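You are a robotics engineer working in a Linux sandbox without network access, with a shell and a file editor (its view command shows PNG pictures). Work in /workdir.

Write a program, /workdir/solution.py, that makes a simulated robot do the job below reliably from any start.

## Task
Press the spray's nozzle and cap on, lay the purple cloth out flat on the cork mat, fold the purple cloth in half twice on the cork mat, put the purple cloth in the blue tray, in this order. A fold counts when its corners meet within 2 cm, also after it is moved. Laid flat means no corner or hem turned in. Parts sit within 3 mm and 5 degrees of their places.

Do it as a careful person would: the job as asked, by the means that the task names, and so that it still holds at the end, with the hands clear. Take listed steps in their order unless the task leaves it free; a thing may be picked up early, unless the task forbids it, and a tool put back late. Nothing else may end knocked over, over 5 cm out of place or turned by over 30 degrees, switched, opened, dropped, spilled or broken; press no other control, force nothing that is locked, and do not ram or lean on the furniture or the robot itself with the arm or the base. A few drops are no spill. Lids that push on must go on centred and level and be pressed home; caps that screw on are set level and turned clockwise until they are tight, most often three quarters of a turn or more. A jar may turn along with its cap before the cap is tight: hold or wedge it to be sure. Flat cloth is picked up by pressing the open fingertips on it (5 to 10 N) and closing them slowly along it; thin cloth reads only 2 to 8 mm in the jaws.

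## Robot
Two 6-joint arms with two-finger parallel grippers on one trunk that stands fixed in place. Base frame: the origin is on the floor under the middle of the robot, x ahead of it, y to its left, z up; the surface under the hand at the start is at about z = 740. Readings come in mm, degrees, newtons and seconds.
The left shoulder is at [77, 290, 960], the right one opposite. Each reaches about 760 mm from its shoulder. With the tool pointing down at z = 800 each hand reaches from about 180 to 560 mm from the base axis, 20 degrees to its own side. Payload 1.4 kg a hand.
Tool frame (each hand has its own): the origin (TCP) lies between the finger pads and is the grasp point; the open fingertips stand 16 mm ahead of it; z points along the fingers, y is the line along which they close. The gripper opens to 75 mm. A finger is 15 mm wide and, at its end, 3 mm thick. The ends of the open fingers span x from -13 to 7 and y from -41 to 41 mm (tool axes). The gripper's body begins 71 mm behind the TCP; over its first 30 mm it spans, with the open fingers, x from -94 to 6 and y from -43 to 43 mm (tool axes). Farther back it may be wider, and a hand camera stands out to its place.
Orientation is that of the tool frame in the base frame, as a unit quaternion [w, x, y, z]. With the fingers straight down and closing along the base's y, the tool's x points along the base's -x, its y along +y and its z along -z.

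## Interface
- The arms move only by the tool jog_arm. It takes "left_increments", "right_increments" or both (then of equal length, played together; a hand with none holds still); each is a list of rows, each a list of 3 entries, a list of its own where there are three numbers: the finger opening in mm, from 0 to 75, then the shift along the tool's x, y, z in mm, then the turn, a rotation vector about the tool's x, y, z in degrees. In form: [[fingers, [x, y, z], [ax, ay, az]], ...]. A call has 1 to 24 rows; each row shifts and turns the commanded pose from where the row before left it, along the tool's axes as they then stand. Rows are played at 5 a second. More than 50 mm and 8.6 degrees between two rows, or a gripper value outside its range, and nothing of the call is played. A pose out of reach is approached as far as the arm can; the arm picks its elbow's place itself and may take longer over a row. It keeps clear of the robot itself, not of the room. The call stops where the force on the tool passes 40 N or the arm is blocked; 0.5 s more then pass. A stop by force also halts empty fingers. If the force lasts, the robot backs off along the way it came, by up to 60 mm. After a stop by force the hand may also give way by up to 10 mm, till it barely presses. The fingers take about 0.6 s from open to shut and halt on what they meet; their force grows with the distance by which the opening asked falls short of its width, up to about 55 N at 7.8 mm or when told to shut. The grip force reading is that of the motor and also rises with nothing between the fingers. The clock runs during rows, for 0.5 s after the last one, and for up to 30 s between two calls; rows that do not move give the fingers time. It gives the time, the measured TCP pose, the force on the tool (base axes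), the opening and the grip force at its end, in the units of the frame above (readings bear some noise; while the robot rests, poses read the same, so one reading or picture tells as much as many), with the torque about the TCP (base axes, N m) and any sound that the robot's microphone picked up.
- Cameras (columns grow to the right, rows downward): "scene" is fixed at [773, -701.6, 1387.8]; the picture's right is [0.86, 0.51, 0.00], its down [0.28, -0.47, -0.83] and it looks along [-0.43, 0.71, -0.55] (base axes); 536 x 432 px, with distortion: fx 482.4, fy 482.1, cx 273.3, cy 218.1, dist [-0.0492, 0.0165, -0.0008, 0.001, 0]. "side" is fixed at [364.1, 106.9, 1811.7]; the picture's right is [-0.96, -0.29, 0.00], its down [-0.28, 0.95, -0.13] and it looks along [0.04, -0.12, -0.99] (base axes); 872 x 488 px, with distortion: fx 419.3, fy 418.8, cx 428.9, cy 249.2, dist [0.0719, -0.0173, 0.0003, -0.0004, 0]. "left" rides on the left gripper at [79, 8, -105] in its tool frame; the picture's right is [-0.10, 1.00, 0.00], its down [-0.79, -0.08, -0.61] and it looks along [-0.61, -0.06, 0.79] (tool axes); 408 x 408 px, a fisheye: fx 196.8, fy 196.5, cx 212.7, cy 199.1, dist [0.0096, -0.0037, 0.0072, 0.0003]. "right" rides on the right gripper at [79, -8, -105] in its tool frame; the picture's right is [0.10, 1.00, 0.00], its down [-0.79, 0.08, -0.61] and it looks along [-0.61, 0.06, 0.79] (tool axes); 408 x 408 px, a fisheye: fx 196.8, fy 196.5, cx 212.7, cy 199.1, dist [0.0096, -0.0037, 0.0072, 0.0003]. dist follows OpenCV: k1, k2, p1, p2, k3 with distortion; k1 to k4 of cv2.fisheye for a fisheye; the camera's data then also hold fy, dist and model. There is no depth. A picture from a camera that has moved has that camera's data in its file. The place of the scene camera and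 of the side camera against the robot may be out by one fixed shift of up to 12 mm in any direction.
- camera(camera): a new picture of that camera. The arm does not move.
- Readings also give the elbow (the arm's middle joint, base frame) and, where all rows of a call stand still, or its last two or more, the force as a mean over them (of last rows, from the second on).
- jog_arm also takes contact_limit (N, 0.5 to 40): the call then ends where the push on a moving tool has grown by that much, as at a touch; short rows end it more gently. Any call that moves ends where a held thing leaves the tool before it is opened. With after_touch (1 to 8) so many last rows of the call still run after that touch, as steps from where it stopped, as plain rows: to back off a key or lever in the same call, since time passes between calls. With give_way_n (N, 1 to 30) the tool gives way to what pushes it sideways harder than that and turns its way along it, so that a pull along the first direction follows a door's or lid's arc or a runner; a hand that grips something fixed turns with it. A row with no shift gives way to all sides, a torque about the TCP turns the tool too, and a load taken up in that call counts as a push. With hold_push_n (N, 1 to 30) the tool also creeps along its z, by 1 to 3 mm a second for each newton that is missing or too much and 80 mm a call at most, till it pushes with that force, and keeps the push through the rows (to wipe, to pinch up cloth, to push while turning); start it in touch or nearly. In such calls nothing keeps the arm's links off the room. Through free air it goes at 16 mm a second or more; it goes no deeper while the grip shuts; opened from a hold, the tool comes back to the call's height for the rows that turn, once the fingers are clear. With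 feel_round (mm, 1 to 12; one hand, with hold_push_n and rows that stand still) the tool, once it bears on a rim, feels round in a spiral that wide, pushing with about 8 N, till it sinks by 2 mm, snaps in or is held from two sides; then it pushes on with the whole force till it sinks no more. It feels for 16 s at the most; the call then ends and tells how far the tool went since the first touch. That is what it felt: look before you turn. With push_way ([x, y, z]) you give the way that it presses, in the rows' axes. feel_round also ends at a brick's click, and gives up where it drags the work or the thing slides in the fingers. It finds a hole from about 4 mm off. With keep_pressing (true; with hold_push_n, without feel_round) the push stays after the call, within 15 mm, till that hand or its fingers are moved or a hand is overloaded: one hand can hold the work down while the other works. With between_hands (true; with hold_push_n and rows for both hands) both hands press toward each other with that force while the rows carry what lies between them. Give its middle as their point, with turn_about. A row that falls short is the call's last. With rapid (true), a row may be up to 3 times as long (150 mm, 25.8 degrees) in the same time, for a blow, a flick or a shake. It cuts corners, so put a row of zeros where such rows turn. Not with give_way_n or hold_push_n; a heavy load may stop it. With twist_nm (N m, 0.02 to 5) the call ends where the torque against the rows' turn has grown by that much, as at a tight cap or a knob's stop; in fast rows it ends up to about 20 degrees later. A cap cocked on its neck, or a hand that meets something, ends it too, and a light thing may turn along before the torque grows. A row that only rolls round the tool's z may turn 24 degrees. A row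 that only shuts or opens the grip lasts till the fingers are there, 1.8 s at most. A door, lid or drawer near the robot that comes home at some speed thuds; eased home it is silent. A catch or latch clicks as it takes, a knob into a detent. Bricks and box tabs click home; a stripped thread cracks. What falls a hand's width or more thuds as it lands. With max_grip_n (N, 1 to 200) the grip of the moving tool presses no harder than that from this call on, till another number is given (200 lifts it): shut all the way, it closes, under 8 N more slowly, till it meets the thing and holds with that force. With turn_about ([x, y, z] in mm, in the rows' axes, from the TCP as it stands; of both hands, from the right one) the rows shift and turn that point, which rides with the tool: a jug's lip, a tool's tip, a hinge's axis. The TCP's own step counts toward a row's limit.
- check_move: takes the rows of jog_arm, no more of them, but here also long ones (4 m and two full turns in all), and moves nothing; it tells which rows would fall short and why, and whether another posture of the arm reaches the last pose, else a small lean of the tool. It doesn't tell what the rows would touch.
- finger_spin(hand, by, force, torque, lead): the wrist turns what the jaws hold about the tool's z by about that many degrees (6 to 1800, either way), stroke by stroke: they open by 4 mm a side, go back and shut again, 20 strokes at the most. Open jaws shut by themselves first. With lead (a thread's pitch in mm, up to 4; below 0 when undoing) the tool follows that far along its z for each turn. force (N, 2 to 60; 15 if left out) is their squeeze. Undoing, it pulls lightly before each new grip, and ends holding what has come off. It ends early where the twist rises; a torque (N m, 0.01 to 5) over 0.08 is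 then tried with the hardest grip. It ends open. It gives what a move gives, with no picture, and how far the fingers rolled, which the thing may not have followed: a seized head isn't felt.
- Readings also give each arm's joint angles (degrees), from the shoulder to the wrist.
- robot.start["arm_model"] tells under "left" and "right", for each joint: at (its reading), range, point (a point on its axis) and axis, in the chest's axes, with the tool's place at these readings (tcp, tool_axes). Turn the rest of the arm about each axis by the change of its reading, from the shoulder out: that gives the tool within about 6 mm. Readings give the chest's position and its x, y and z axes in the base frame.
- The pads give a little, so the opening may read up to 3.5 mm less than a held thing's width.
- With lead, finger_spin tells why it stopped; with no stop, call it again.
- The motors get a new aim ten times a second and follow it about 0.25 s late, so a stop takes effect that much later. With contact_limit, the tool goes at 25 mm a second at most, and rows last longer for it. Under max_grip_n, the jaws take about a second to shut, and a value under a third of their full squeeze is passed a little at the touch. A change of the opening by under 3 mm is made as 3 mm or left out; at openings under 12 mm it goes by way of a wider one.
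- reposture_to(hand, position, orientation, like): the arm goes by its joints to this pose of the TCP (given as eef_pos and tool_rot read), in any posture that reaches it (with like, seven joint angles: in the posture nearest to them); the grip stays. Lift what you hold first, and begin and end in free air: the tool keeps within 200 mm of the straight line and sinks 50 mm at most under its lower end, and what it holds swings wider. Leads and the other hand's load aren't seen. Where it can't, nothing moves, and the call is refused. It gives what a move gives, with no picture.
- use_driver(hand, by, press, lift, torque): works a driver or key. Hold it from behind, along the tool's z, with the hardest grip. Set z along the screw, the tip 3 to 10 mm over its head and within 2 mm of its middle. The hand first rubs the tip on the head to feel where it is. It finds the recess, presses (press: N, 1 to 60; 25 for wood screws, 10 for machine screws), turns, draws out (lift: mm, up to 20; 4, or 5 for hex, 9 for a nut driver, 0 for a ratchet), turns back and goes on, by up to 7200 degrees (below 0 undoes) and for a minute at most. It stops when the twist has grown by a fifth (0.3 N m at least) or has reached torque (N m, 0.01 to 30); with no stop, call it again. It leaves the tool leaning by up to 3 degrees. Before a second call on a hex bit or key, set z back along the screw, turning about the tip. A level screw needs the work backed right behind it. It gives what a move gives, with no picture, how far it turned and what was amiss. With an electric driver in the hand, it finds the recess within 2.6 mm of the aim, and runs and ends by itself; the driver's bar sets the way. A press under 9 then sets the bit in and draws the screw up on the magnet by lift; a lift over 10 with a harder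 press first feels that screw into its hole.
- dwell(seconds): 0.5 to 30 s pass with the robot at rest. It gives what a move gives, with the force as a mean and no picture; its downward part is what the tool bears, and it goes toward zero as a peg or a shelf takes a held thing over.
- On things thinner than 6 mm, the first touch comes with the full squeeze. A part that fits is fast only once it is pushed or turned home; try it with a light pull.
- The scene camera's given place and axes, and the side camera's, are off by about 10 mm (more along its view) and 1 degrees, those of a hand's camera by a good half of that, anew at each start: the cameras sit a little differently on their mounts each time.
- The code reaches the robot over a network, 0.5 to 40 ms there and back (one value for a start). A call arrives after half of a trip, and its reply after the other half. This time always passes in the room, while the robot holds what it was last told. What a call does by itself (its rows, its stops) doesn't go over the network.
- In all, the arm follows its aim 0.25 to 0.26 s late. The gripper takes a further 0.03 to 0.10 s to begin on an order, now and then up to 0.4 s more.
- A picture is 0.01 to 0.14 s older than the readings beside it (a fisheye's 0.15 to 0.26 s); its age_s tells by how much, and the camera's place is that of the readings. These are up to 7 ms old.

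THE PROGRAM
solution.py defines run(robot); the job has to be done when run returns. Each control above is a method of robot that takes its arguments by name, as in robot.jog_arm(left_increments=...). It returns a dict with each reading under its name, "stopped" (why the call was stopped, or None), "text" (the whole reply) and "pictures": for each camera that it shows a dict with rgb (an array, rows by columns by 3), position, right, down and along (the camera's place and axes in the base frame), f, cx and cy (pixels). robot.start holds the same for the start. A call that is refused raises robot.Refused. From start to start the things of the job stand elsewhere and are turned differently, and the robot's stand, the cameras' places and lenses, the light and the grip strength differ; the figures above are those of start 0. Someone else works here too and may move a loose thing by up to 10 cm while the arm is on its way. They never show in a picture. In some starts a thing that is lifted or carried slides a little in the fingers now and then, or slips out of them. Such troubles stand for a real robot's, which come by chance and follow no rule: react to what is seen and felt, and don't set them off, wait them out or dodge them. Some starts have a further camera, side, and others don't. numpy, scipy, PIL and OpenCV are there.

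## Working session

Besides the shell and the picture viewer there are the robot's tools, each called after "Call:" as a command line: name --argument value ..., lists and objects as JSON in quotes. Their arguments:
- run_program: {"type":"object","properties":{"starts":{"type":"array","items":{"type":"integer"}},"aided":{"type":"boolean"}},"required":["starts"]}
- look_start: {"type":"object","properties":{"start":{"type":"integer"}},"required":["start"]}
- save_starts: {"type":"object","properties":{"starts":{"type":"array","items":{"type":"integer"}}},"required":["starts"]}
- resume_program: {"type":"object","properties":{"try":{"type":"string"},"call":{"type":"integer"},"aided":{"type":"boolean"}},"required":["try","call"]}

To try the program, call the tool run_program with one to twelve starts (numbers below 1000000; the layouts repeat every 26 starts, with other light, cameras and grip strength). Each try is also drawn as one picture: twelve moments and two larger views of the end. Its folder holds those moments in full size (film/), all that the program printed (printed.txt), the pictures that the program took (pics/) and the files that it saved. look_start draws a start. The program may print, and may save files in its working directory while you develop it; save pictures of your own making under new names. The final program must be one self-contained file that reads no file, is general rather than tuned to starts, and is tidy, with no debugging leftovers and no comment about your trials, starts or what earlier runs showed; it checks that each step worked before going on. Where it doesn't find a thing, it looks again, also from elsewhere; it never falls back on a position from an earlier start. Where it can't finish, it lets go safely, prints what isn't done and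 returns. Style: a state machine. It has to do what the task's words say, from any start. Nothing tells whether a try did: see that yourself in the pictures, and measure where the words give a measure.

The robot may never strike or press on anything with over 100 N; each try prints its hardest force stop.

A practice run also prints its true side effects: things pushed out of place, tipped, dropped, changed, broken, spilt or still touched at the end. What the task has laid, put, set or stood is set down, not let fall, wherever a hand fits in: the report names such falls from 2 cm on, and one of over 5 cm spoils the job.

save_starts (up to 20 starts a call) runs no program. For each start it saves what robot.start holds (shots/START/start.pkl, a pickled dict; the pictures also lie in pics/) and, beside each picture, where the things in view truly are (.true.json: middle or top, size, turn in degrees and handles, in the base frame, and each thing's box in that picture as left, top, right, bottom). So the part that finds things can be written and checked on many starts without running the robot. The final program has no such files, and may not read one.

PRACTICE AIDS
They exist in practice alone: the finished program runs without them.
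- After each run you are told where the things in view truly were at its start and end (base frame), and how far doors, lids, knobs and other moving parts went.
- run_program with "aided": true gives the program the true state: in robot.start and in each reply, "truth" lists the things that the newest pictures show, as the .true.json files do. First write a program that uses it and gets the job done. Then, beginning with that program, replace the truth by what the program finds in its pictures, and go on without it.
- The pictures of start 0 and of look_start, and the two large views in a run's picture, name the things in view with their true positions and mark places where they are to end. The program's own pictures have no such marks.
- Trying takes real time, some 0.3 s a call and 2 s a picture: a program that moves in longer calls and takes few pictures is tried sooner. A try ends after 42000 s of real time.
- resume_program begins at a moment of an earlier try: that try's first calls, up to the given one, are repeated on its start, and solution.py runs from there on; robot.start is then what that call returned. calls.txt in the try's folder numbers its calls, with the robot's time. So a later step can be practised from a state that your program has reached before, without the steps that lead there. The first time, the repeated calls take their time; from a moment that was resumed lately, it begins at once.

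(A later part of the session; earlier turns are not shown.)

```bash
cd /workdir && wc -l src/kin.py src/view.py src/calib.py src/arm.py src/plan.py src/parts.py src/spray.py src/clothsee.py src/cloth.py src/fold.py src/job.py src/main.py src/dev.py src/exp_base.py src/exp_job.py src/exp_fold3.py && cat tools/dev.sh
```

```text
   138 src/kin.py
    70 src/view.py
   223 src/calib.py
   188 src/arm.py
   162 src/plan.py
   183 src/parts.py
   262 src/spray.py
   130 src/clothsee.py
   325 src/cloth.py
   281 src/fold.py
   327 src/job.py
    26 src/main.py
   100 src/dev.py
    87 src/exp_base.py
    42 src/exp_job.py
   131 src/exp_fold3.py
  2675 total
#!/bin/bash
# usage: dev.sh "python settings"   (dev build of the state machine)
cd /workdir; (cat src/kin.py src/view.py src/calib.py src/arm.py src/plan.py src/parts.py src/spray.py src/clothsee.py src/cloth.py src/fold.py src/job.py src/main.py src/dev.py src/exp_base.py src/exp_job.py src/exp_fold3.py $EXTRA; echo "STOP=();CHECK=()"; echo "$1") > solution.py; python3 -m py_compile solution.py
```

```bash
cd /workdir && cat src/job.py src/main.py
```

```text
# ---------------------------------------------------------------- the job

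class Job:
    """The state machine. Each state does one step, checks it and returns the next state."""

    # Places over the mat's middle (x, y outward, z) and postures (yaw, tilt, lean) from which a hand sees the mat.
    SIGHTS = [(-80, 250, 250, -20, 0, 0), (-20, 150, 200, -60, 15, 0), (40, 130, 185, 20, 25, 10), (-60, 110, 130, -90, -15, 10),
              (-60, 120, 230, 40, -10, -15), (60, 200, 220, -30, 35, 0), (-110, 170, 185, -30, 10, -20)]
    # Places (x, y from the mat's middle) and postures (yaw, tilt) from which the right hand sees the spray's parts.
    LOOKOUTS = [(-150, -230, -15, 0), (-40, -330, 35, 20), (0, -150, -45, 20), (60, -200, -10, 35), (-100, -100, 0, 10),
                (-100, -380, 60, -5), (-140, -140, -70, -15)]

    def __init__(self, robot):
        self.rig = Rig(robot)
        self.left, self.right = self.rig.arms
        self.loose = [Nozzle, Cap]
        self.bottle = self.part = self.seen = self.hold = self.goal = None
        self.held_last, self.areas = [], []
        self.visits, self.recheck = {}, self.locate_tray

    def count(self, name, most):
        """Count one more go at something, and give up if there have been too many."""
        self.visits[name] = self.visits.get(name, 0) + 1
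        if self.visits[name] > most:
            raise GiveUp(f"{name} did not work in {most} goes")
        return self.visits[name]

    def calibrate(self):
        """Find the mat, and fit both arms' models and the fixed cameras to it."""
        rig = self.rig
        self.count("finding the mat", 3)
        rig.mat = Mat.find([View(rig.picture(name)) for name in rig.fixed])
        if rig.mat is None:
            raise Failed("the mat is not to be seen")
        middle = vec(np.clip(rig.mat.centre[0], 420.0, 470.0), *rig.mat.centre[1:])
        glide(rig, {arm: home(arm) for arm in rig.arms}, {arm: [OPEN] for arm in rig.arms})
        for arm in rig.arms:
            side = arm.kin.sign
            for x, y, z, yaw, tilt, lean in self.SIGHTS:
                pose = middle + vec(x, side * y, z), tool_axes(side * yaw, tilt, side * lean)
                if arm.margin(*pose) > 2.0:
                    glide(rig, {arm: pose})
                    arm.look()
            glide(rig, {arm: home(arm)})
            if len(arm.model.poses) < 4:
                raise Failed(f"the {arm.side} hand's camera does not show the mat")
        return self.find_parts

    def find_parts(self):
        """Look over the bench for the bottle and the loose parts."""
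        rig, arm, kind = self.rig, self.right, self.loose[0]
        go = self.count(f"putting the {kind.name} on", 9)
        views = [rig.look("scene")]
        views = views if rig.fixed["scene"] is not None else []
        wanted = [each for each in (Cap, Bottle, Nozzle) if each in self.loose + [Bottle] and not isinstance(arm.held, each)]
        rig.posts = {}
        for x, y, yaw, tilt in self.LOOKOUTS:
            pose = vec(max(min(rig.mat.centre[0], 500.0) + x, 290.0), rig.mat.centre[1] + y, 985.0), tool_axes(yaw, tilt)
            if strain(arm, *pose) < 1000.0:
                glide(rig, {arm: pose}, None if arm.held else {arm: [OPEN]})
                views.append(arm.look())
            if len(views) > 3:
                found = {}
                for each in wanted:
                    found[each] = each.find(views, rig.mat, [part for part in found.values() if part])
                if all(found.values()):
                    break
        st('found', 'bottle', 'nozzle', 'cap')
        rig.posts = {part.name: part.post for part in found.values() if part}
        if found[Bottle] is None:
            raise Failed("the bottle is not to be seen standing on the bench")
        self.bottle, self.part = found[Bottle], found.get(kind)
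        self.bottle.orient(views)
        return self.push_part if arm.held else self.inspect_part if self.part else self.check_part

    def inspect_part(self):
        """See from close by how the part rests."""
        arm, part, views = self.right, self.part, []
        out = outward(arm, part.centre)
        for turn in (-35.0, 35.0, None, 90.0, -90.0):
            turn = wrap(2.0 * (heading(self.part.axis) - out)) / 2.0 if turn is None else turn
            views.append(peek(arm, part.centre, out + turn))
            if len(views) > 1:
                self.part = type(part).rested(views, self.rig.mat, part.centre, (3.5, 1.5, 0.5, 0.2))
                log('   inspect', self.part.centre, self.part.axis, [round(self.part.agreement(view), 2) for view in views])
                st('seen', part.name)
                if max(self.part.agreement(view) for view in views[-2:]) < 0.6:
                    raise Failed(f"the {part.name} is not where it was seen")
                if self.part.orient(views):
                    self.rig.posts[part.name] = self.part.post
                    return self.take_part if self.part.axis[2] < -0.7 else self.turn_part
        raise Failed(f"the {part.name}'s open end is not to be seen")

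    def turn_part(self):
        self.count(f"standing the {self.part.name} up", 8)
        self.part = turn_over(self.right, self.part)
        return self.inspect_part

    def take_part(self):
        """Pick the standing part up with a tilt of the hand that also suits the push."""
        arm, part = self.right, self.part
        picks = grasp_poses(arm, part, FINE)[1] + 0.1 * np.abs(wrap(FINE_YAWS - outward(arm, part.centre)))
        puts = pressing_costs(arm, self.bottle, part.seat + part.hold, FINE)
        costs = picks + puts.reshape(-1, 72).min(1).repeat(72) + np.abs(FINE_TILTS - 10.0)
        log('   take', yt(FINE[costs.argmin()]), costs.min(), picks[costs.argmin()])
        awkward = costs.min() > puts.min() + 100.0 or FINE_TILTS[costs.argmin()] > max(FINE_TILTS[puts.argmin()], 10.0) + 6.0
        if awkward and norm(part.centre - free_spot(self.rig, part)) > 80.0:
            self.count(f"fetching the {part.name}", 4)
            grasp(arm, part, FINE[(picks + np.abs(FINE_TILTS - 10.0)).argmin()])
            self.part = type(part)(put_aside(arm) + UP * part.height)
            return self.inspect_part
        grasp(arm, part, FINE[costs.argmin()])
        return self.push_part

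    def push_part(self):
        if not push_on(self.right, self.bottle):
            put_aside(self.right)
            raise Failed("the part did not go on the bottle")
        let_go(self.right)
        return self.check_part

    def check_part(self):
        """Measure how high the part sits on the bottle."""
        arm, bottle, kind = self.right, self.bottle, self.loose[0]
        views = [peek(arm, bottle.foot + UP * 80.0, outward(arm, bottle.centre) + turn) for turn in (55.0, -55.0)]
        bottle.fit(views, (3.0, 1.0, 0.3, 0.1))
        self.rig.posts["bottle"] = bottle.post
        seat = bottle.foot + UP * (kind.seat + kind.length / 2)
        part = kind(seat + UP * 8.0, -UP).fit(views, (3.5, 1.0, 0.3, 0.1), [UP])
        proud = part.centre[2] - seat[2]
        log('RESULT', kind.name, part.centre - seat, [round(each.agreement(view), 2) for view in views for each in (part, bottle)])
        st('end', kind.name, 'bottle')
        if max(part.agreement(view) for view in views) < 0.45:
            raise Failed(f"the {kind.name} is not on the bottle")
        if proud > 1.8 and self.count(f"pressing the {kind.name} home", 99) <= 3:
            press_home(arm, bottle, kind)
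            return self.check_part
        if proud > 3.0:
            raise GiveUp(f"the {kind.name} sits {proud:.0f} mm too high")
        self.loose.pop(0)
        return self.find_parts if self.loose else self.locate_tray

    def locate_tray(self):
        self.count("finding the tray", 4)
        self.rig.tray = find_tray(self.rig)
        return self.look_at_cloth

    def shun_bottle(self, margin):
        place, radius, top = self.bottle.post
        self.rig.posts = {"bottle": (place, radius + margin, top + margin / 2.0 - Cap.length),
                          "cap": (place, Cap.radius + margin, top + margin / 2.0)}

    def on_mat(self, points):
        return (np.abs(self.rig.mat.local(points)) < MAT_HALF + 6.0).all()

    def near_holds(self, quad):
        return {arm: Hold.on(quad, along(0.0), along(-90.0 * arm.kin.sign), PAR['depth1']) for arm in self.rig.arms}

    def look_at_cloth(self):
        """Tell from the cloth's outline whether it lies flat on the mat, or else how to open it further."""
        self.count("laying the cloth flat", 70)
        self.recheck = self.look_at_cloth
        self.shun_bottle(22.0)
        seen = self.seen = survey(self.rig)
        quad = Quad(seen)
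        show(seen, quad, 'look')
        leeway = min(sum(area > 0.9 for area in self.areas), 3)
        straight = quad.sides.min() > SIDE - 20.0 - leeway and max(quad.gaps.max(), quad.wobble) < 13.5 + leeway / 2.0
        if straight and seen.area > 0.928 - 0.003 * leeway and self.on_mat(quad.corners) and rake_postures(self.near_holds(quad))[2] < 1000.0:
            self.held_last, self.areas = [], []
            return self.fold_first
        self.areas.append(seen.area)
        stuck = len(self.areas) > 4 and max(self.areas[-4:]) < min(max(self.areas[:-4]) + 0.03, 0.88)
        away = np.abs(self.rig.mat.local(seen.centre)).max() > 170.0
        return self.fetch_cloth if stuck or away else self.spread_cloth

    def fetch_cloth(self):
        """Bring the cloth to the mat with one hand, which also shakes its folds out."""
        self.held_last, self.areas = [], []
        fetch(self.rig, self.seen, sorted(self.seen.corners, key=lambda corner: norm(corner.point - self.rig.mat.centre) + corner.angle))
        return self.look_at_cloth

    def spread_cloth(self):
        """Spread the cloth from two corners. While it stays doubled, pinch farther in, which takes the upper layer alone."""
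        doubled = len(self.areas) > 1 and self.areas[-1] < min(self.areas[-2] + 0.05, 0.72)
        draw('spread')
        if doubled:
            return self.spread_from(self.seen.corners, 46.0, 44.0)
        return self.spread_from(self.seen.corners, *((20.0, 36.0) if self.seen.area > 0.66 else (26.0, 44.0)), self.seen.area > PAR['rakefrom'])

    def spread_from(self, corners, depth, opening, by_edges=False):
        rig = self.rig
        grips = choose_grips(rig, self.seen, corners, self.held_last, depth, by_edges)
        if grips is None:
            return self.fetch_cloth
        unlike, tips, postures, holds = grips
        mark(tips, unlike, holds)
        self.held_last = list(tips.values())
        if holds:
            self.held_last = spread_by_edges(rig, self.seen, holds)
        else:
            self.held_last = spread_by_pinches(rig, self.seen, tips, postures, opening)
        return self.look_at_cloth

    def fold_first(self):
        """Fold the near edge onto the far one, and leave the strip at the near side of the mat."""
        rig, quad = self.rig, Quad(self.seen)
        self.count("folding the cloth", 14)
        before(); draw('fold1')
        self.shun_bottle(8.0)
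        holds = self.near_holds(quad)
        take(rig, self.seen, holds)
        goals = {arm: Hold.on(quad, along(180.0), hold.side, hold.depth) for arm, hold in holds.items()}
        fold_away(rig, holds, goals, max(quad.corners[:, 0].max() - strip_edge(rig), 0.0))
        self.goals = list(goals.values())
        log('   GOALS', [np.r_[g.corner[:2], g.way[:2], g.side[:2]].round(2).tolist() for g in self.goals])
        return self.check_first

    def check_first(self):
        """Where one half juts out beyond the other, the outline is wider or longer than half the cloth."""
        self.recheck = self.check_first
        self.seen = survey(self.rig)
        quad = Quad(self.seen)
        show(self.seen, quad, 'fold1')
        short, long = np.sort(quad.sides).reshape(2, 2)
        if not (self.on_mat(quad.corners) and 125.0 < short[0] and short[1] < PAR['short'] and SIDE - 14.0 < long[0] and long[1] < SIDE + PAR['long']):
            return self.start_over("the first fold's corners do not meet", self.open_strip)
        return self.take_end

    def open_strip(self):
        """Spread the once folded cloth from the corners of its upper half."""
        return self.spread_from([corner for corner in self.seen.corners if corner.point[0] > self.seen.centre[0]], 36.0, 44.0)

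    def open_square(self):
        """Shake the twice folded cloth out from the loose corner of its top layer."""
        loose = along(-45.0 if self.on_mat(self.seen.centre) else -110.0)
        fetch(self.rig, self.seen, sorted(self.seen.corners, key=lambda corner: -corner.point @ loose), 42.0)
        return self.look_at_cloth

    def take_end(self):
        """Take the strip's left end by its loose corners."""
        draw('fold2')
        self.hold, self.goal = (Hold.on(Quad(self.seen), along(way), along(180.0), PAR['depth2'], PAR['inset2']) for way in (-90.0, 90.0))
        self.goal.sight(self.seen.views)
        take_pair(self.rig, self.seen, self.hold)
        self.goal.depth = self.hold.depth
        return self.fold_second

    def fold_second(self):
        """Fold the strip's left end onto its right one."""
        fold_across(self.rig, self.hold, self.goal)
        log('   GOAL2', [np.r_[g.corner[:2], g.way[:2], g.side[:2]].round(2).tolist() for g in (self.hold, self.goal)])
        return self.check_second

    def neat(self, quad):
        """Whether an outline is that of four layers with their corners together."""
        return 128.0 < quad.sides.min() and quad.sides.max() < PAR['quarter']

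    def check_second(self):
        self.recheck = self.check_second
        self.seen = survey(self.rig)
        quad = Quad(self.seen)
        show(self.seen, quad, 'fold2')
        if not (self.on_mat(quad.corners) and self.neat(quad)):
            return self.start_over("the second fold's corners do not meet", self.open_square)
        return self.stow_cloth

    def stow_cloth(self):
        rig = self.rig
        self.count("putting the cloth in the tray", 10)
        rig.tray = find_tray(rig)
        draw('stow')
        way = take_apex(rig, self.seen, self.left)
        self.recheck = self.look_at_cloth
        tow(rig, self.left, way)
        return self.check_tray

    def check_tray(self):
        """See that the cloth lies inside the tray and is still folded."""
        rig = self.rig
        self.recheck = self.check_tray
        views = list(over_tray(rig, [(30.0, 230.0, 25.0), (20.0, 370.0, -10.0)]))
        seen = outline_in(views, self.seen.plan, Tray.FLOOR + 3.0)
        if seen is None:
            return self.start_over("the cloth is not in the tray", self.look_at_cloth)
        self.seen = seen
        quad = Quad(seen)
        show(seen, quad, 'tray')
        if np.abs(rig.tray.local(seen.points)).max() > Tray.HALF + 4.0 or not self.neat(quad):
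            return self.start_over("the cloth does not lie folded in the tray", self.open_square)
        return self.finish

    def start_over(self, reason, state):
        print(f"{reason}: laying it out again")
        self.held_last, self.areas, self.recheck = [], [], self.look_at_cloth
        return state

    def finish(self):
        glide(self.rig, {arm: home(arm) for arm in self.rig.arms})
        print("The nozzle and the cap are on, and the cloth lies in the tray, folded twice.")

    def recover(self):
        """Get the hands clear after a step that did not work, and start again from what is to be seen."""
        rig = self.rig
        if rig.mat is None:
            return self.calibrate
        if not self.loose:
            self.put_cloth_down()
        for arm in rig.arms:
            if arm.held is None and arm.width < 30.0:
                arm.fingers(arm.width + 20.0, 3)
            if arm.point[2] < 940.0:
                arm.move(at_height(arm.point, min(arm.point[2] + 100.0, 950.0)), arm.axes, step=15.0)
        return self.find_parts if self.loose else self.recheck

    def put_cloth_down(self):
        """Lay down a cloth that is still held."""
        arms = holding(self.rig)
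        if len(arms) == 2:
            self.rig.play({arm: path(arm.aimed, tip_pose(at_height(tip_of(arm.aimed), MAT_Z + 25.0), arm.aimed[1]), 20.0) for arm in arms})
            release(self.rig, arms)
        elif arms:
            other = self.left if arms[0] is self.right else self.right
            glide(self.rig, {other: home(other)}, {other: [OPEN]})
            drape(self.rig, arms[0])

    def stand_down(self, reason):
        """Let go of everything safely and tell what is left undone."""
        try:
            if self.right.held is not None:
                put_aside(self.right)
            self.recover()
        except (Failed, self.rig.robot.Refused) as trouble:
            print(f"The hands could not be got clear: {trouble}")
        undone = [f"the {kind.name} is not on" for kind in self.loose] + ["the cloth does not lie folded twice in the tray"]
        print(f"Not done: {', '.join(undone)} ({reason}).")


def run(robot):
    job = Job(robot)
    state = job.calibrate
    try:
        while state is not None:
            try:
                state = state()
            except (Failed, robot.Refused) as trouble:
                print(f"{state.__name__}: {trouble}")
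                job.count("recovering", 60)
                state = job.recover
    except GiveUp as reason:
        job.stand_down(reason)
```

```bash
cd /workdir && cat src/fold.py
```

```text
# ---------------------------------------------------------------- folding and stowing
# For a fold, corners are taken by their edges, led over an arc and laid on the other corners.

class Hold:
    """A corner of the cloth, from which one edge runs along a way and the other to a side.

    To take it, one finger pins the cloth at a depth and an inset while the other rakes the edge that lies across the way toward it.
    The hand's yaw is chosen so that it can afterwards come back by a turn."""

    OUTSIDE = 10.0

    def __init__(self, corner, way, side, depth, inset=14.0, turn=0.0):
        self.corner, self.way, self.side = corner, way, side
        self.depth, self.inset, self.turn = depth, inset, turn

    @classmethod
    def on(cls, quad, way, side, *place):
        """The hold at that corner of a quadrangle whose edges run nearest to a way and a side."""
        axis = np.abs(unit(quad.ways) @ way).argmax() % 2
        line = unit(quad.ways[axis] - quad.ways[axis + 2])
        way = line * np.sign(line @ way)
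        side = np.cross(UP, way) * np.sign(np.cross(UP, way) @ side)
        return cls(quad.corners[(quad.corners @ (way + side)).argmin()], way, side, *place)

    @property
    def pin(self):
        return self.corner + self.way * self.depth + self.side * self.inset

    def grid(self, onward, aside):
        """Points on the mat at distances from the corner; rows run along the way."""
        return at_height(self.corner, MAT_Z + 2.0) + onward[:, None, None] * self.way + aside[None, :, None] * self.side

    def sight(self, views, sideways=True, reach=70.0):
        """Put the corner where views show it, within reach of where it was taken to be."""
        steps = np.arange(-reach, reach + 20.0)
        grid = self.grid(steps, steps)
        cloth, ground = (np.max([view.sample(kind(view.image), grid) for view in views], axis=0) for kind in (purple, bare))
        patches = blobs(ndimage.binary_opening((cloth > 0.5) & (ground < 0.5), iterations=2), 400)
        if not patches:
            raise Failed("the cloth's corner is not to be seen")
        cells = np.argwhere(patches[0])
        tip, edges = cells[cells.sum(1).argmin()], []
        for axis in (0, 1):
            lines = np.arange(tip[1 - axis] + 6, min(tip[1 - axis] + 30, len(steps)))
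            edges.append(np.median(patches[0].argmax(axis)[lines]) if len(lines) else tip[axis])
        onward, aside = (tip + edges) / 2.0 + steps[0] - 0.5
        self.corner = self.corner + onward * self.way + aside * self.side * sideways
        tag(views[-1], 'corner'); log('   corner', ints([onward, aside]), at_corner(self))


def rake_postures(holds):
    """Postures with level jaws that close along the holds' ways."""
    tilts = np.arange(-35.0, 56.0, 2.5)
    options = {arm: np.vstack([tool_axes(np.full_like(tilts, heading(hold.way) + turn), tilts) for turn in (-90.0, 90.0)])
               for arm, hold in holds.items()}
    yaws = {arm: heading(-options[arm][..., 0]) for arm in holds}
    spots = {arm: hold.pin - hold.way * hold.depth * 0.7 for arm, hold in holds.items()}
    costs = {arm: np.tile((tilts - 12.0) ** 2 / 40.0, 2) + 0.2 * np.abs(wrap(yaws[arm] - outward(arm, hold.pin)))
             + 1000.0 * (np.abs(wrap(yaws[arm] - hold.turn + arm.kin.sign * 25.0)) > 105.0)
             + 1000.0 * (arm.rig.tray.beside(spots[arm]) < 28.0) for arm, hold in holds.items()}
    return spots, *best_postures(spots, options, costs, (0.0, 60.0))


def rake(rig, holds, postures, dip, push, clear=14.0, lead=2.0):
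    """Press the fingertips down, the raking one a dip lower, and shut the jaws toward the pins.

    The hand leads against the finger's friction, and presses less as the jaws come together."""
    def pose(arm, opening, height, ahead=0.0, share=1.0):
        way = holds[arm].way
        axes = from_rotvec(np.cross(way, UP) * np.degrees(share * dip / max(opening, 16.0))) @ postures[arm]
        return tip_pose(holds[arm].pin + way * (ahead - opening / 2.0) + UP * (height - dip / 2.0), axes)

    def command(arm, goal, force):
        give = arm.kin.deflection(arm.q, arm.LINK_GIVE + arm.MOTOR_GIVE) * -force
        (point, axes), (aim, aim_axes) = hovers[arm], arm.aimed
        return goal[0] + aim - point + give[:3], from_rotvec(give[3:]) @ aim_axes @ axes.T @ goal[1]

    first = max(hold.depth + hold.OUTSIDE for hold in holds.values())
    hovers = {arm: pose(arm, first, clear) for arm in holds}
    rig.play({arm: path(arm.aimed, hovers[arm], 15.0) + [None] for arm in holds}, dict.fromkeys(holds, [first]))
    for _ in range(2):
        settle(rig, hovers)
    rows = [(first, height, 0.0, 1.0, push * share) for height, share in zip([7.0] + [2.0] * 5, (0.0, 0.0, 0.5, 1.0, 1.0, 1.0))]
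    for k, opening in enumerate(np.linspace(first, SHUT, 10)[1:]):
        share = np.interp(opening, (4.0, 16.0), (0.25, 1.0))
        rows.append((opening, 2.0, lead * min(k + 1, 3) * share, share, push * share))
    rows += rows[-1:] * 3
    poses, done = {arm: [command(arm, pose(arm, *row[:4]), row[4]) for row in rows] for arm in holds}, 0
    while done < len(rows):
        done += slip_row(rig.play({arm: poses[arm][done:] for arm in holds}, dict.fromkeys(holds, [row[0] for row in rows[done:]]),
                                  exact=True, max_grip_n=200.0)) or len(rows)
    log('   rake', [(arm.side[0], h.depth, yt(postures[arm]), ints(rot(2, -heading(h.way)) @ (tip_of(arm.pose) - h.pin)), arm.width, round(arm.force[2])) for arm, h in holds.items()])


def take(rig, seen, holds, layers=1):
    """Look at corners from close by, take them and lift them a little. A hand that gets nothing tries again, farther in."""
    empty = holds
    for views in (seen.views, [], []):
        spots, postures, cost = rake_postures(empty)
        if cost > 1000.0:
            raise Failed("the cloth's corners are out of reach")
        for arm, view in hover(rig, seen, spots, postures).items():
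            holds[arm].sight(views + [view], bool(views), 28.0 if views else 45.0)
        rake(rig, empty, postures, (1.3, PAR['dip2'])[layers - 1], PAR['pushes'][layers - 1], lead=PAR['leads'][layers - 1])
        rig.play({arm: path(arm.pose, (arm.point + UP * 14.0 + hold.way * PAR['slack'][layers - 1], arm.axes)) for arm, hold in empty.items()})
        held('taken', holds)
        empty = {arm: hold for arm, hold in holds.items() if arm not in holding(rig)}
        if not empty:
            return
        for arm, hold in empty.items():
            arm.fingers(30.0, 3)
            hold.depth += 4.0
    raise Failed("the fingers did not get the cloth")


def let_fall(rig, ways, opening, heights=(0.0, 0.0), sweep=0.0):
    """Open the jaws forward along ways, level them, and sweep on, so that the rear finger lays the held edges over.

    The heights, over the mat, are that of the sweep and the least for the front finger."""
    plans = {}
    for arm, way in ways.items():
        start, first = tip_of(arm.aimed), arm.aimed[1]
        front = first[:, 1] * np.sign(first[:, 1] @ way)
        lean = -np.degrees(np.arcsin(front[2]))
        rows = [(width, 0.0, 0.0) for width in np.linspace(SHUT, opening, 5)[1:]] + [(opening, share, 0.0) for share in (0.25, 0.5, 0.75, 1.0)]
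        rows += [(opening, 1.0, onward) for onward in np.linspace(0.0, sweep, 7)[1:]] * (sweep > 0.0)
        plans[arm] = []
        for width, share, onward in rows:
            turn = leaning(np.eye(3), way, -share * np.clip(lean, 0.0, 33.0))
            reach = turn @ front * width
            rear = max(start[2] + share * (MAT_Z + heights[0] - start[2]) * (sweep > 0.0), MAT_Z + heights[1] - reach[2])
            plans[arm].append(tip_pose(at_height(start, rear) + way * onward + reach / 2.0, turn @ first))
    rig.play(plans, dict.fromkeys(ways, [row[0] for row in rows]))
    rise(rig, list(ways), UP * 50.0)


def put_back(rig, arm, hold):
    """Lay a corner down where it was taken."""
    rig.play({arm: path(arm.aimed, tip_pose(hold.pin + UP * 10.0, arm.aimed[1]), 12.0)})
    let_fall(rig, {arm: -hold.way}, 24.0)
    lying('put', {arm: hold})


def take_pair(rig, seen, hold):
    """Take two corners that lie on each other with the right hand. The left hand's camera shows if the lower one stays behind."""
    arm = rig.right
    for _ in range(3):
        take(rig, seen, {arm: hold}, 2)
        rise(rig, [arm], UP * 30.0 + hold.way * PAR['slack'][2])
        glide(rig, {rig.left: (hold.corner + vec(-60.0, 200.0, 190.0), tool_axes(-50.0, 15.0))})
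        view, spots = rig.left.glimpse(), hold.grid(np.arange(14.0, 36.0), np.arange(6.0, 26.0))
        cloth, ground = (np.mean(view.sample(kind(view.image), spots) > 0.5) for kind in (purple, bare))
        lying('far', {arm: Hold.on(Quad(seen), -hold.way, hold.side, 0.)}, False); tag(view, 'under'); log('   under', round(float(cloth), 2), round(float(ground), 2)); held('lifted', {arm: hold})
        if arm in holding(rig) and ground >= cloth:
            return
        put_back(rig, arm, hold)
        hold.depth += PAR['more2']
    raise Failed("the fingers did not get both layers")


def leaning(axes, way, degrees):
    """A posture leaned so that the hand's body leads along a way."""
    return from_rotvec(np.cross(UP, way) * degrees) @ axes


def fold_away(rig, holds, goals, pull):
    """Draw the cloth nearer by its held near corners, and lay these on the far ones."""
    def go(starts, ends, stages, step=16.0):
        """Stages are shares of the ways from starts to ends, heights and leans."""
        carry(rig, {arm: [starts[arm] + (ends[arm] - starts[arm]) * share + UP * height for share, height, _ in stages] for arm in holds},
              {arm: [leaning(postures[arm], -back, lean) for *_, lean in stages] for arm in holds}, step)

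    def ends():
        return {arm: goal.pin - goal.way * PAR['overs'][0] - goal.side * PAR['out1'][arm is rig.right] for arm, goal in goals.items()}

    postures = {arm: tool_axes(heading(-arm.axes[:, 0]), 12.0) for arm in holds}
    first = {arm: at_height(tip_of(arm.pose), MAT_Z) for arm in holds}
    back = -sum(hold.way for hold in holds.values()) / 2.0
    level = np.clip(min(point[0] for point in first.values()) - 235.0, 0.0, pull)
    starts, top = {arm: point + back * level for arm, point in first.items()}, max(22.0, np.sqrt((pull - level) * 330.0))
    go(first, starts, [(0.03, 22.0, 0.0), (0.35, 22.0, 0.0), (0.7, 22.0, 0.0), (1.0, 22.0, 0.0), (1.0, top, 0.0)], 14.0)
    for goal in goals.values():
        goal.corner = goal.corner + back * max(pull - 15.0, 0.0)
    held('pulled', holds); lying('far', goals, False)
    go(starts, ends(), [(0.04, max(35.0, top), 0.0), (0.2, max(70.0, top), 0.0), (0.42, max(115.0, top), 0.0), (0.6, 98.0, 0.0), (0.74, 70.0, 0.0)])
    for arm, goal in goals.items():
        goal.sight([arm.glimpse()])
    height, lean = PAR['hx'], PAR['lean1']
    go(starts, ends(), [(0.9, height + 22.0, lean), (1.0, height, lean)], 10.0)
    settle(rig, {arm: tip_pose(end + UP * height, arm.aimed[1]) for arm, end in ends().items()})
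    lying('down', goals, False)
    let_fall(rig, {arm: -goal.way for arm, goal in goals.items()}, *PAR['fall1'])
    lying('laid', goals)


def fold_across(rig, hold, goal):
    """Lay the held end of the once folded cloth on its other end.

    The hand swings low and wide about the loose end of the new crease, so that the rest of the flap rolls over after it.
    A stage is the hand's bearing from there, its height, its distance against that at the start, and its turn, lean and added tilt."""
    arm = rig.right
    start, end = at_height(tip_of(arm.pose), MAT_Z), goal.pin - goal.way * PAR['overs'][1] - goal.side * PAR['out2']
    first, middle = np.degrees(np.arcsin(-arm.axes[2, 0])), (start + end) / 2.0
    leans = np.arange(PAR['lean2'], -11.0, -5.0)
    last = np.array([leaning(tool_axes(heading(hold.way) + 90.0, first - 15.0), hold.way, lean) for lean in leans])
    most = leans[(strain(arm, *tip_pose(end + UP * 14.0, last)) + np.arange(len(leans)) * 10.0).argmin()]
    log('   lean', most)
    for stages in PAR['arc2']:
        points, postures = [], []
        for bearing, height, share, turn, lean, tilt in stages:
            level = np.sqrt(share ** 2 - (max(height - 14.0, 0.0) / norm(start - middle)) ** 2)
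            points.append(middle + rot(2, bearing) @ (start - middle) * level + UP * height)
            postures.append(rot(2, turn) @ leaning(tool_axes(heading(hold.way) + 90.0, first + tilt), hold.way, min(lean, most)))
        carry(rig, {arm: points}, {arm: postures}, 13.0)
        both('arc', arm, hold, goal, postures[-1])
    settle(rig, {arm: tip_pose(points[-1], arm.aimed[1])})
    lying('down', {arm: goal}, False)
    let_fall(rig, {arm: hold.way}, *PAR['fall2'])
    lying('laid', {arm: goal})


def over_tray(rig, sights):
    """Views by the left hand's camera from places (x, y from the mat's middle) and yaws, one after the other."""
    for x, y, yaw in sights:
        pose = vec(min(rig.mat.centre[0], 500.0) + x, rig.mat.centre[1] + y, 1000.0), tool_axes(yaw, 35.0)
        glide(rig, {rig.left: pose, rig.right: home(rig.right)}, {rig.left: [OPEN]})
        yield rig.left.look()


def find_tray(rig):
    """Place the tray by the left hand's camera and the fixed ones, from as many places as it takes."""
    views = [view for view in map(rig.look, rig.fixed) if view.placed]
    for view in over_tray(rig, [(0.0, 260.0, 15.0), (-60.0, 300.0, 0.0), (20.0, 150.0, 40.0)]):
        views.append(view)
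        tray = Tray.find([view], rig.mat) or Tray.find(views, rig.mat)
        if tray is not None:
            return tray
    raise Failed("the tray is not to be seen")


def take_apex(rig, seen, arm):
    """Take the twice folded cloth by the corner where its creases meet. Returns the way that this corner points."""
    corner, inside, outside = Hold.on(Quad(seen), along(0.0), along(-90.0), 0.0), 24.0, 16.0
    way = -unit(corner.way + corner.side)
    apex = seen.points[(seen.points @ way).argmax()]
    _, postures, cost = rake_postures({arm: Hold(apex, -way, corner.side, inside, 0.0, 70.0)})
    if cost > 1000.0:
        raise Failed("the folded cloth is out of reach")
    tips = {arm: apex - way * (inside - outside) / 2.0}
    hover(rig, seen, tips, postures)
    lower(rig, tips, postures, inside + outside, 26.0, 2)
    stack('before', arm)
    stroke(rig, {arm: -way * ((inside + outside) / 2.0 + PAR['lead3'])}, (inside + outside, SHUT), 8.0)
    check_grip(rig, [arm], inside + outside)
    stack('rake', arm)
    return way


def tow(rig, arm, way):
    """Draw the folded cloth by its apex over the tray's corner, and lay it down inside.

    It trails in line with its diagonal, so that no layer is pulled askew. The hand turns with it."""
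    start, stages = tip_of(arm.aimed), []
    for x, y, z in PAR['track']:
        stages.append(at_height(rig.tray.centre, MAT_Z) + rig.tray.axes @ vec(min(x, 746.0 - rig.tray.centre[0]), y, z))
    track = np.array(waypoints([start, start + along(heading(way) - 50.0) * 40.0 + UP * 22.0] + stages, 5.0))
    turns = [heading(way)]
    for step in np.diff(track, axis=0):
        turns.append(turns[-1] + np.degrees(np.cross(along(turns[-1]), step)[2] / 125.0))
    yaws = np.maximum(np.array(turns) - 90.0, np.interp(rig.tray.local(track)[:, 1], *PAR['yaws']))
    tilts = np.clip((norm((track - arm.kin.base)[:, :2]) - 470.0) / 4.2, 12.0, 52.0)
    wishes = np.array([tool_axes(yaw, tilt) @ rot(2, yaw + 90.0 - turn) for yaw, tilt, turn in zip(yaws, tilts, turns)])
    picks = np.arange(len(track))[::-8][::-1]
    log('   turns', ints(np.array(turns)[picks]), ints(yaws[picks]))
    for part in np.split(picks, np.searchsorted(rig.tray.local(track[picks])[:, 1], PAR['parts'])):
        carry(rig, {arm: track[part]}, {arm: wishes[part]}, 14.0)
        stack('tow', arm, wishes[part[-1]])
    let_fall(rig, {arm: along(90.0)}, *PAR['fall3'])
    stack('free', arm)
```

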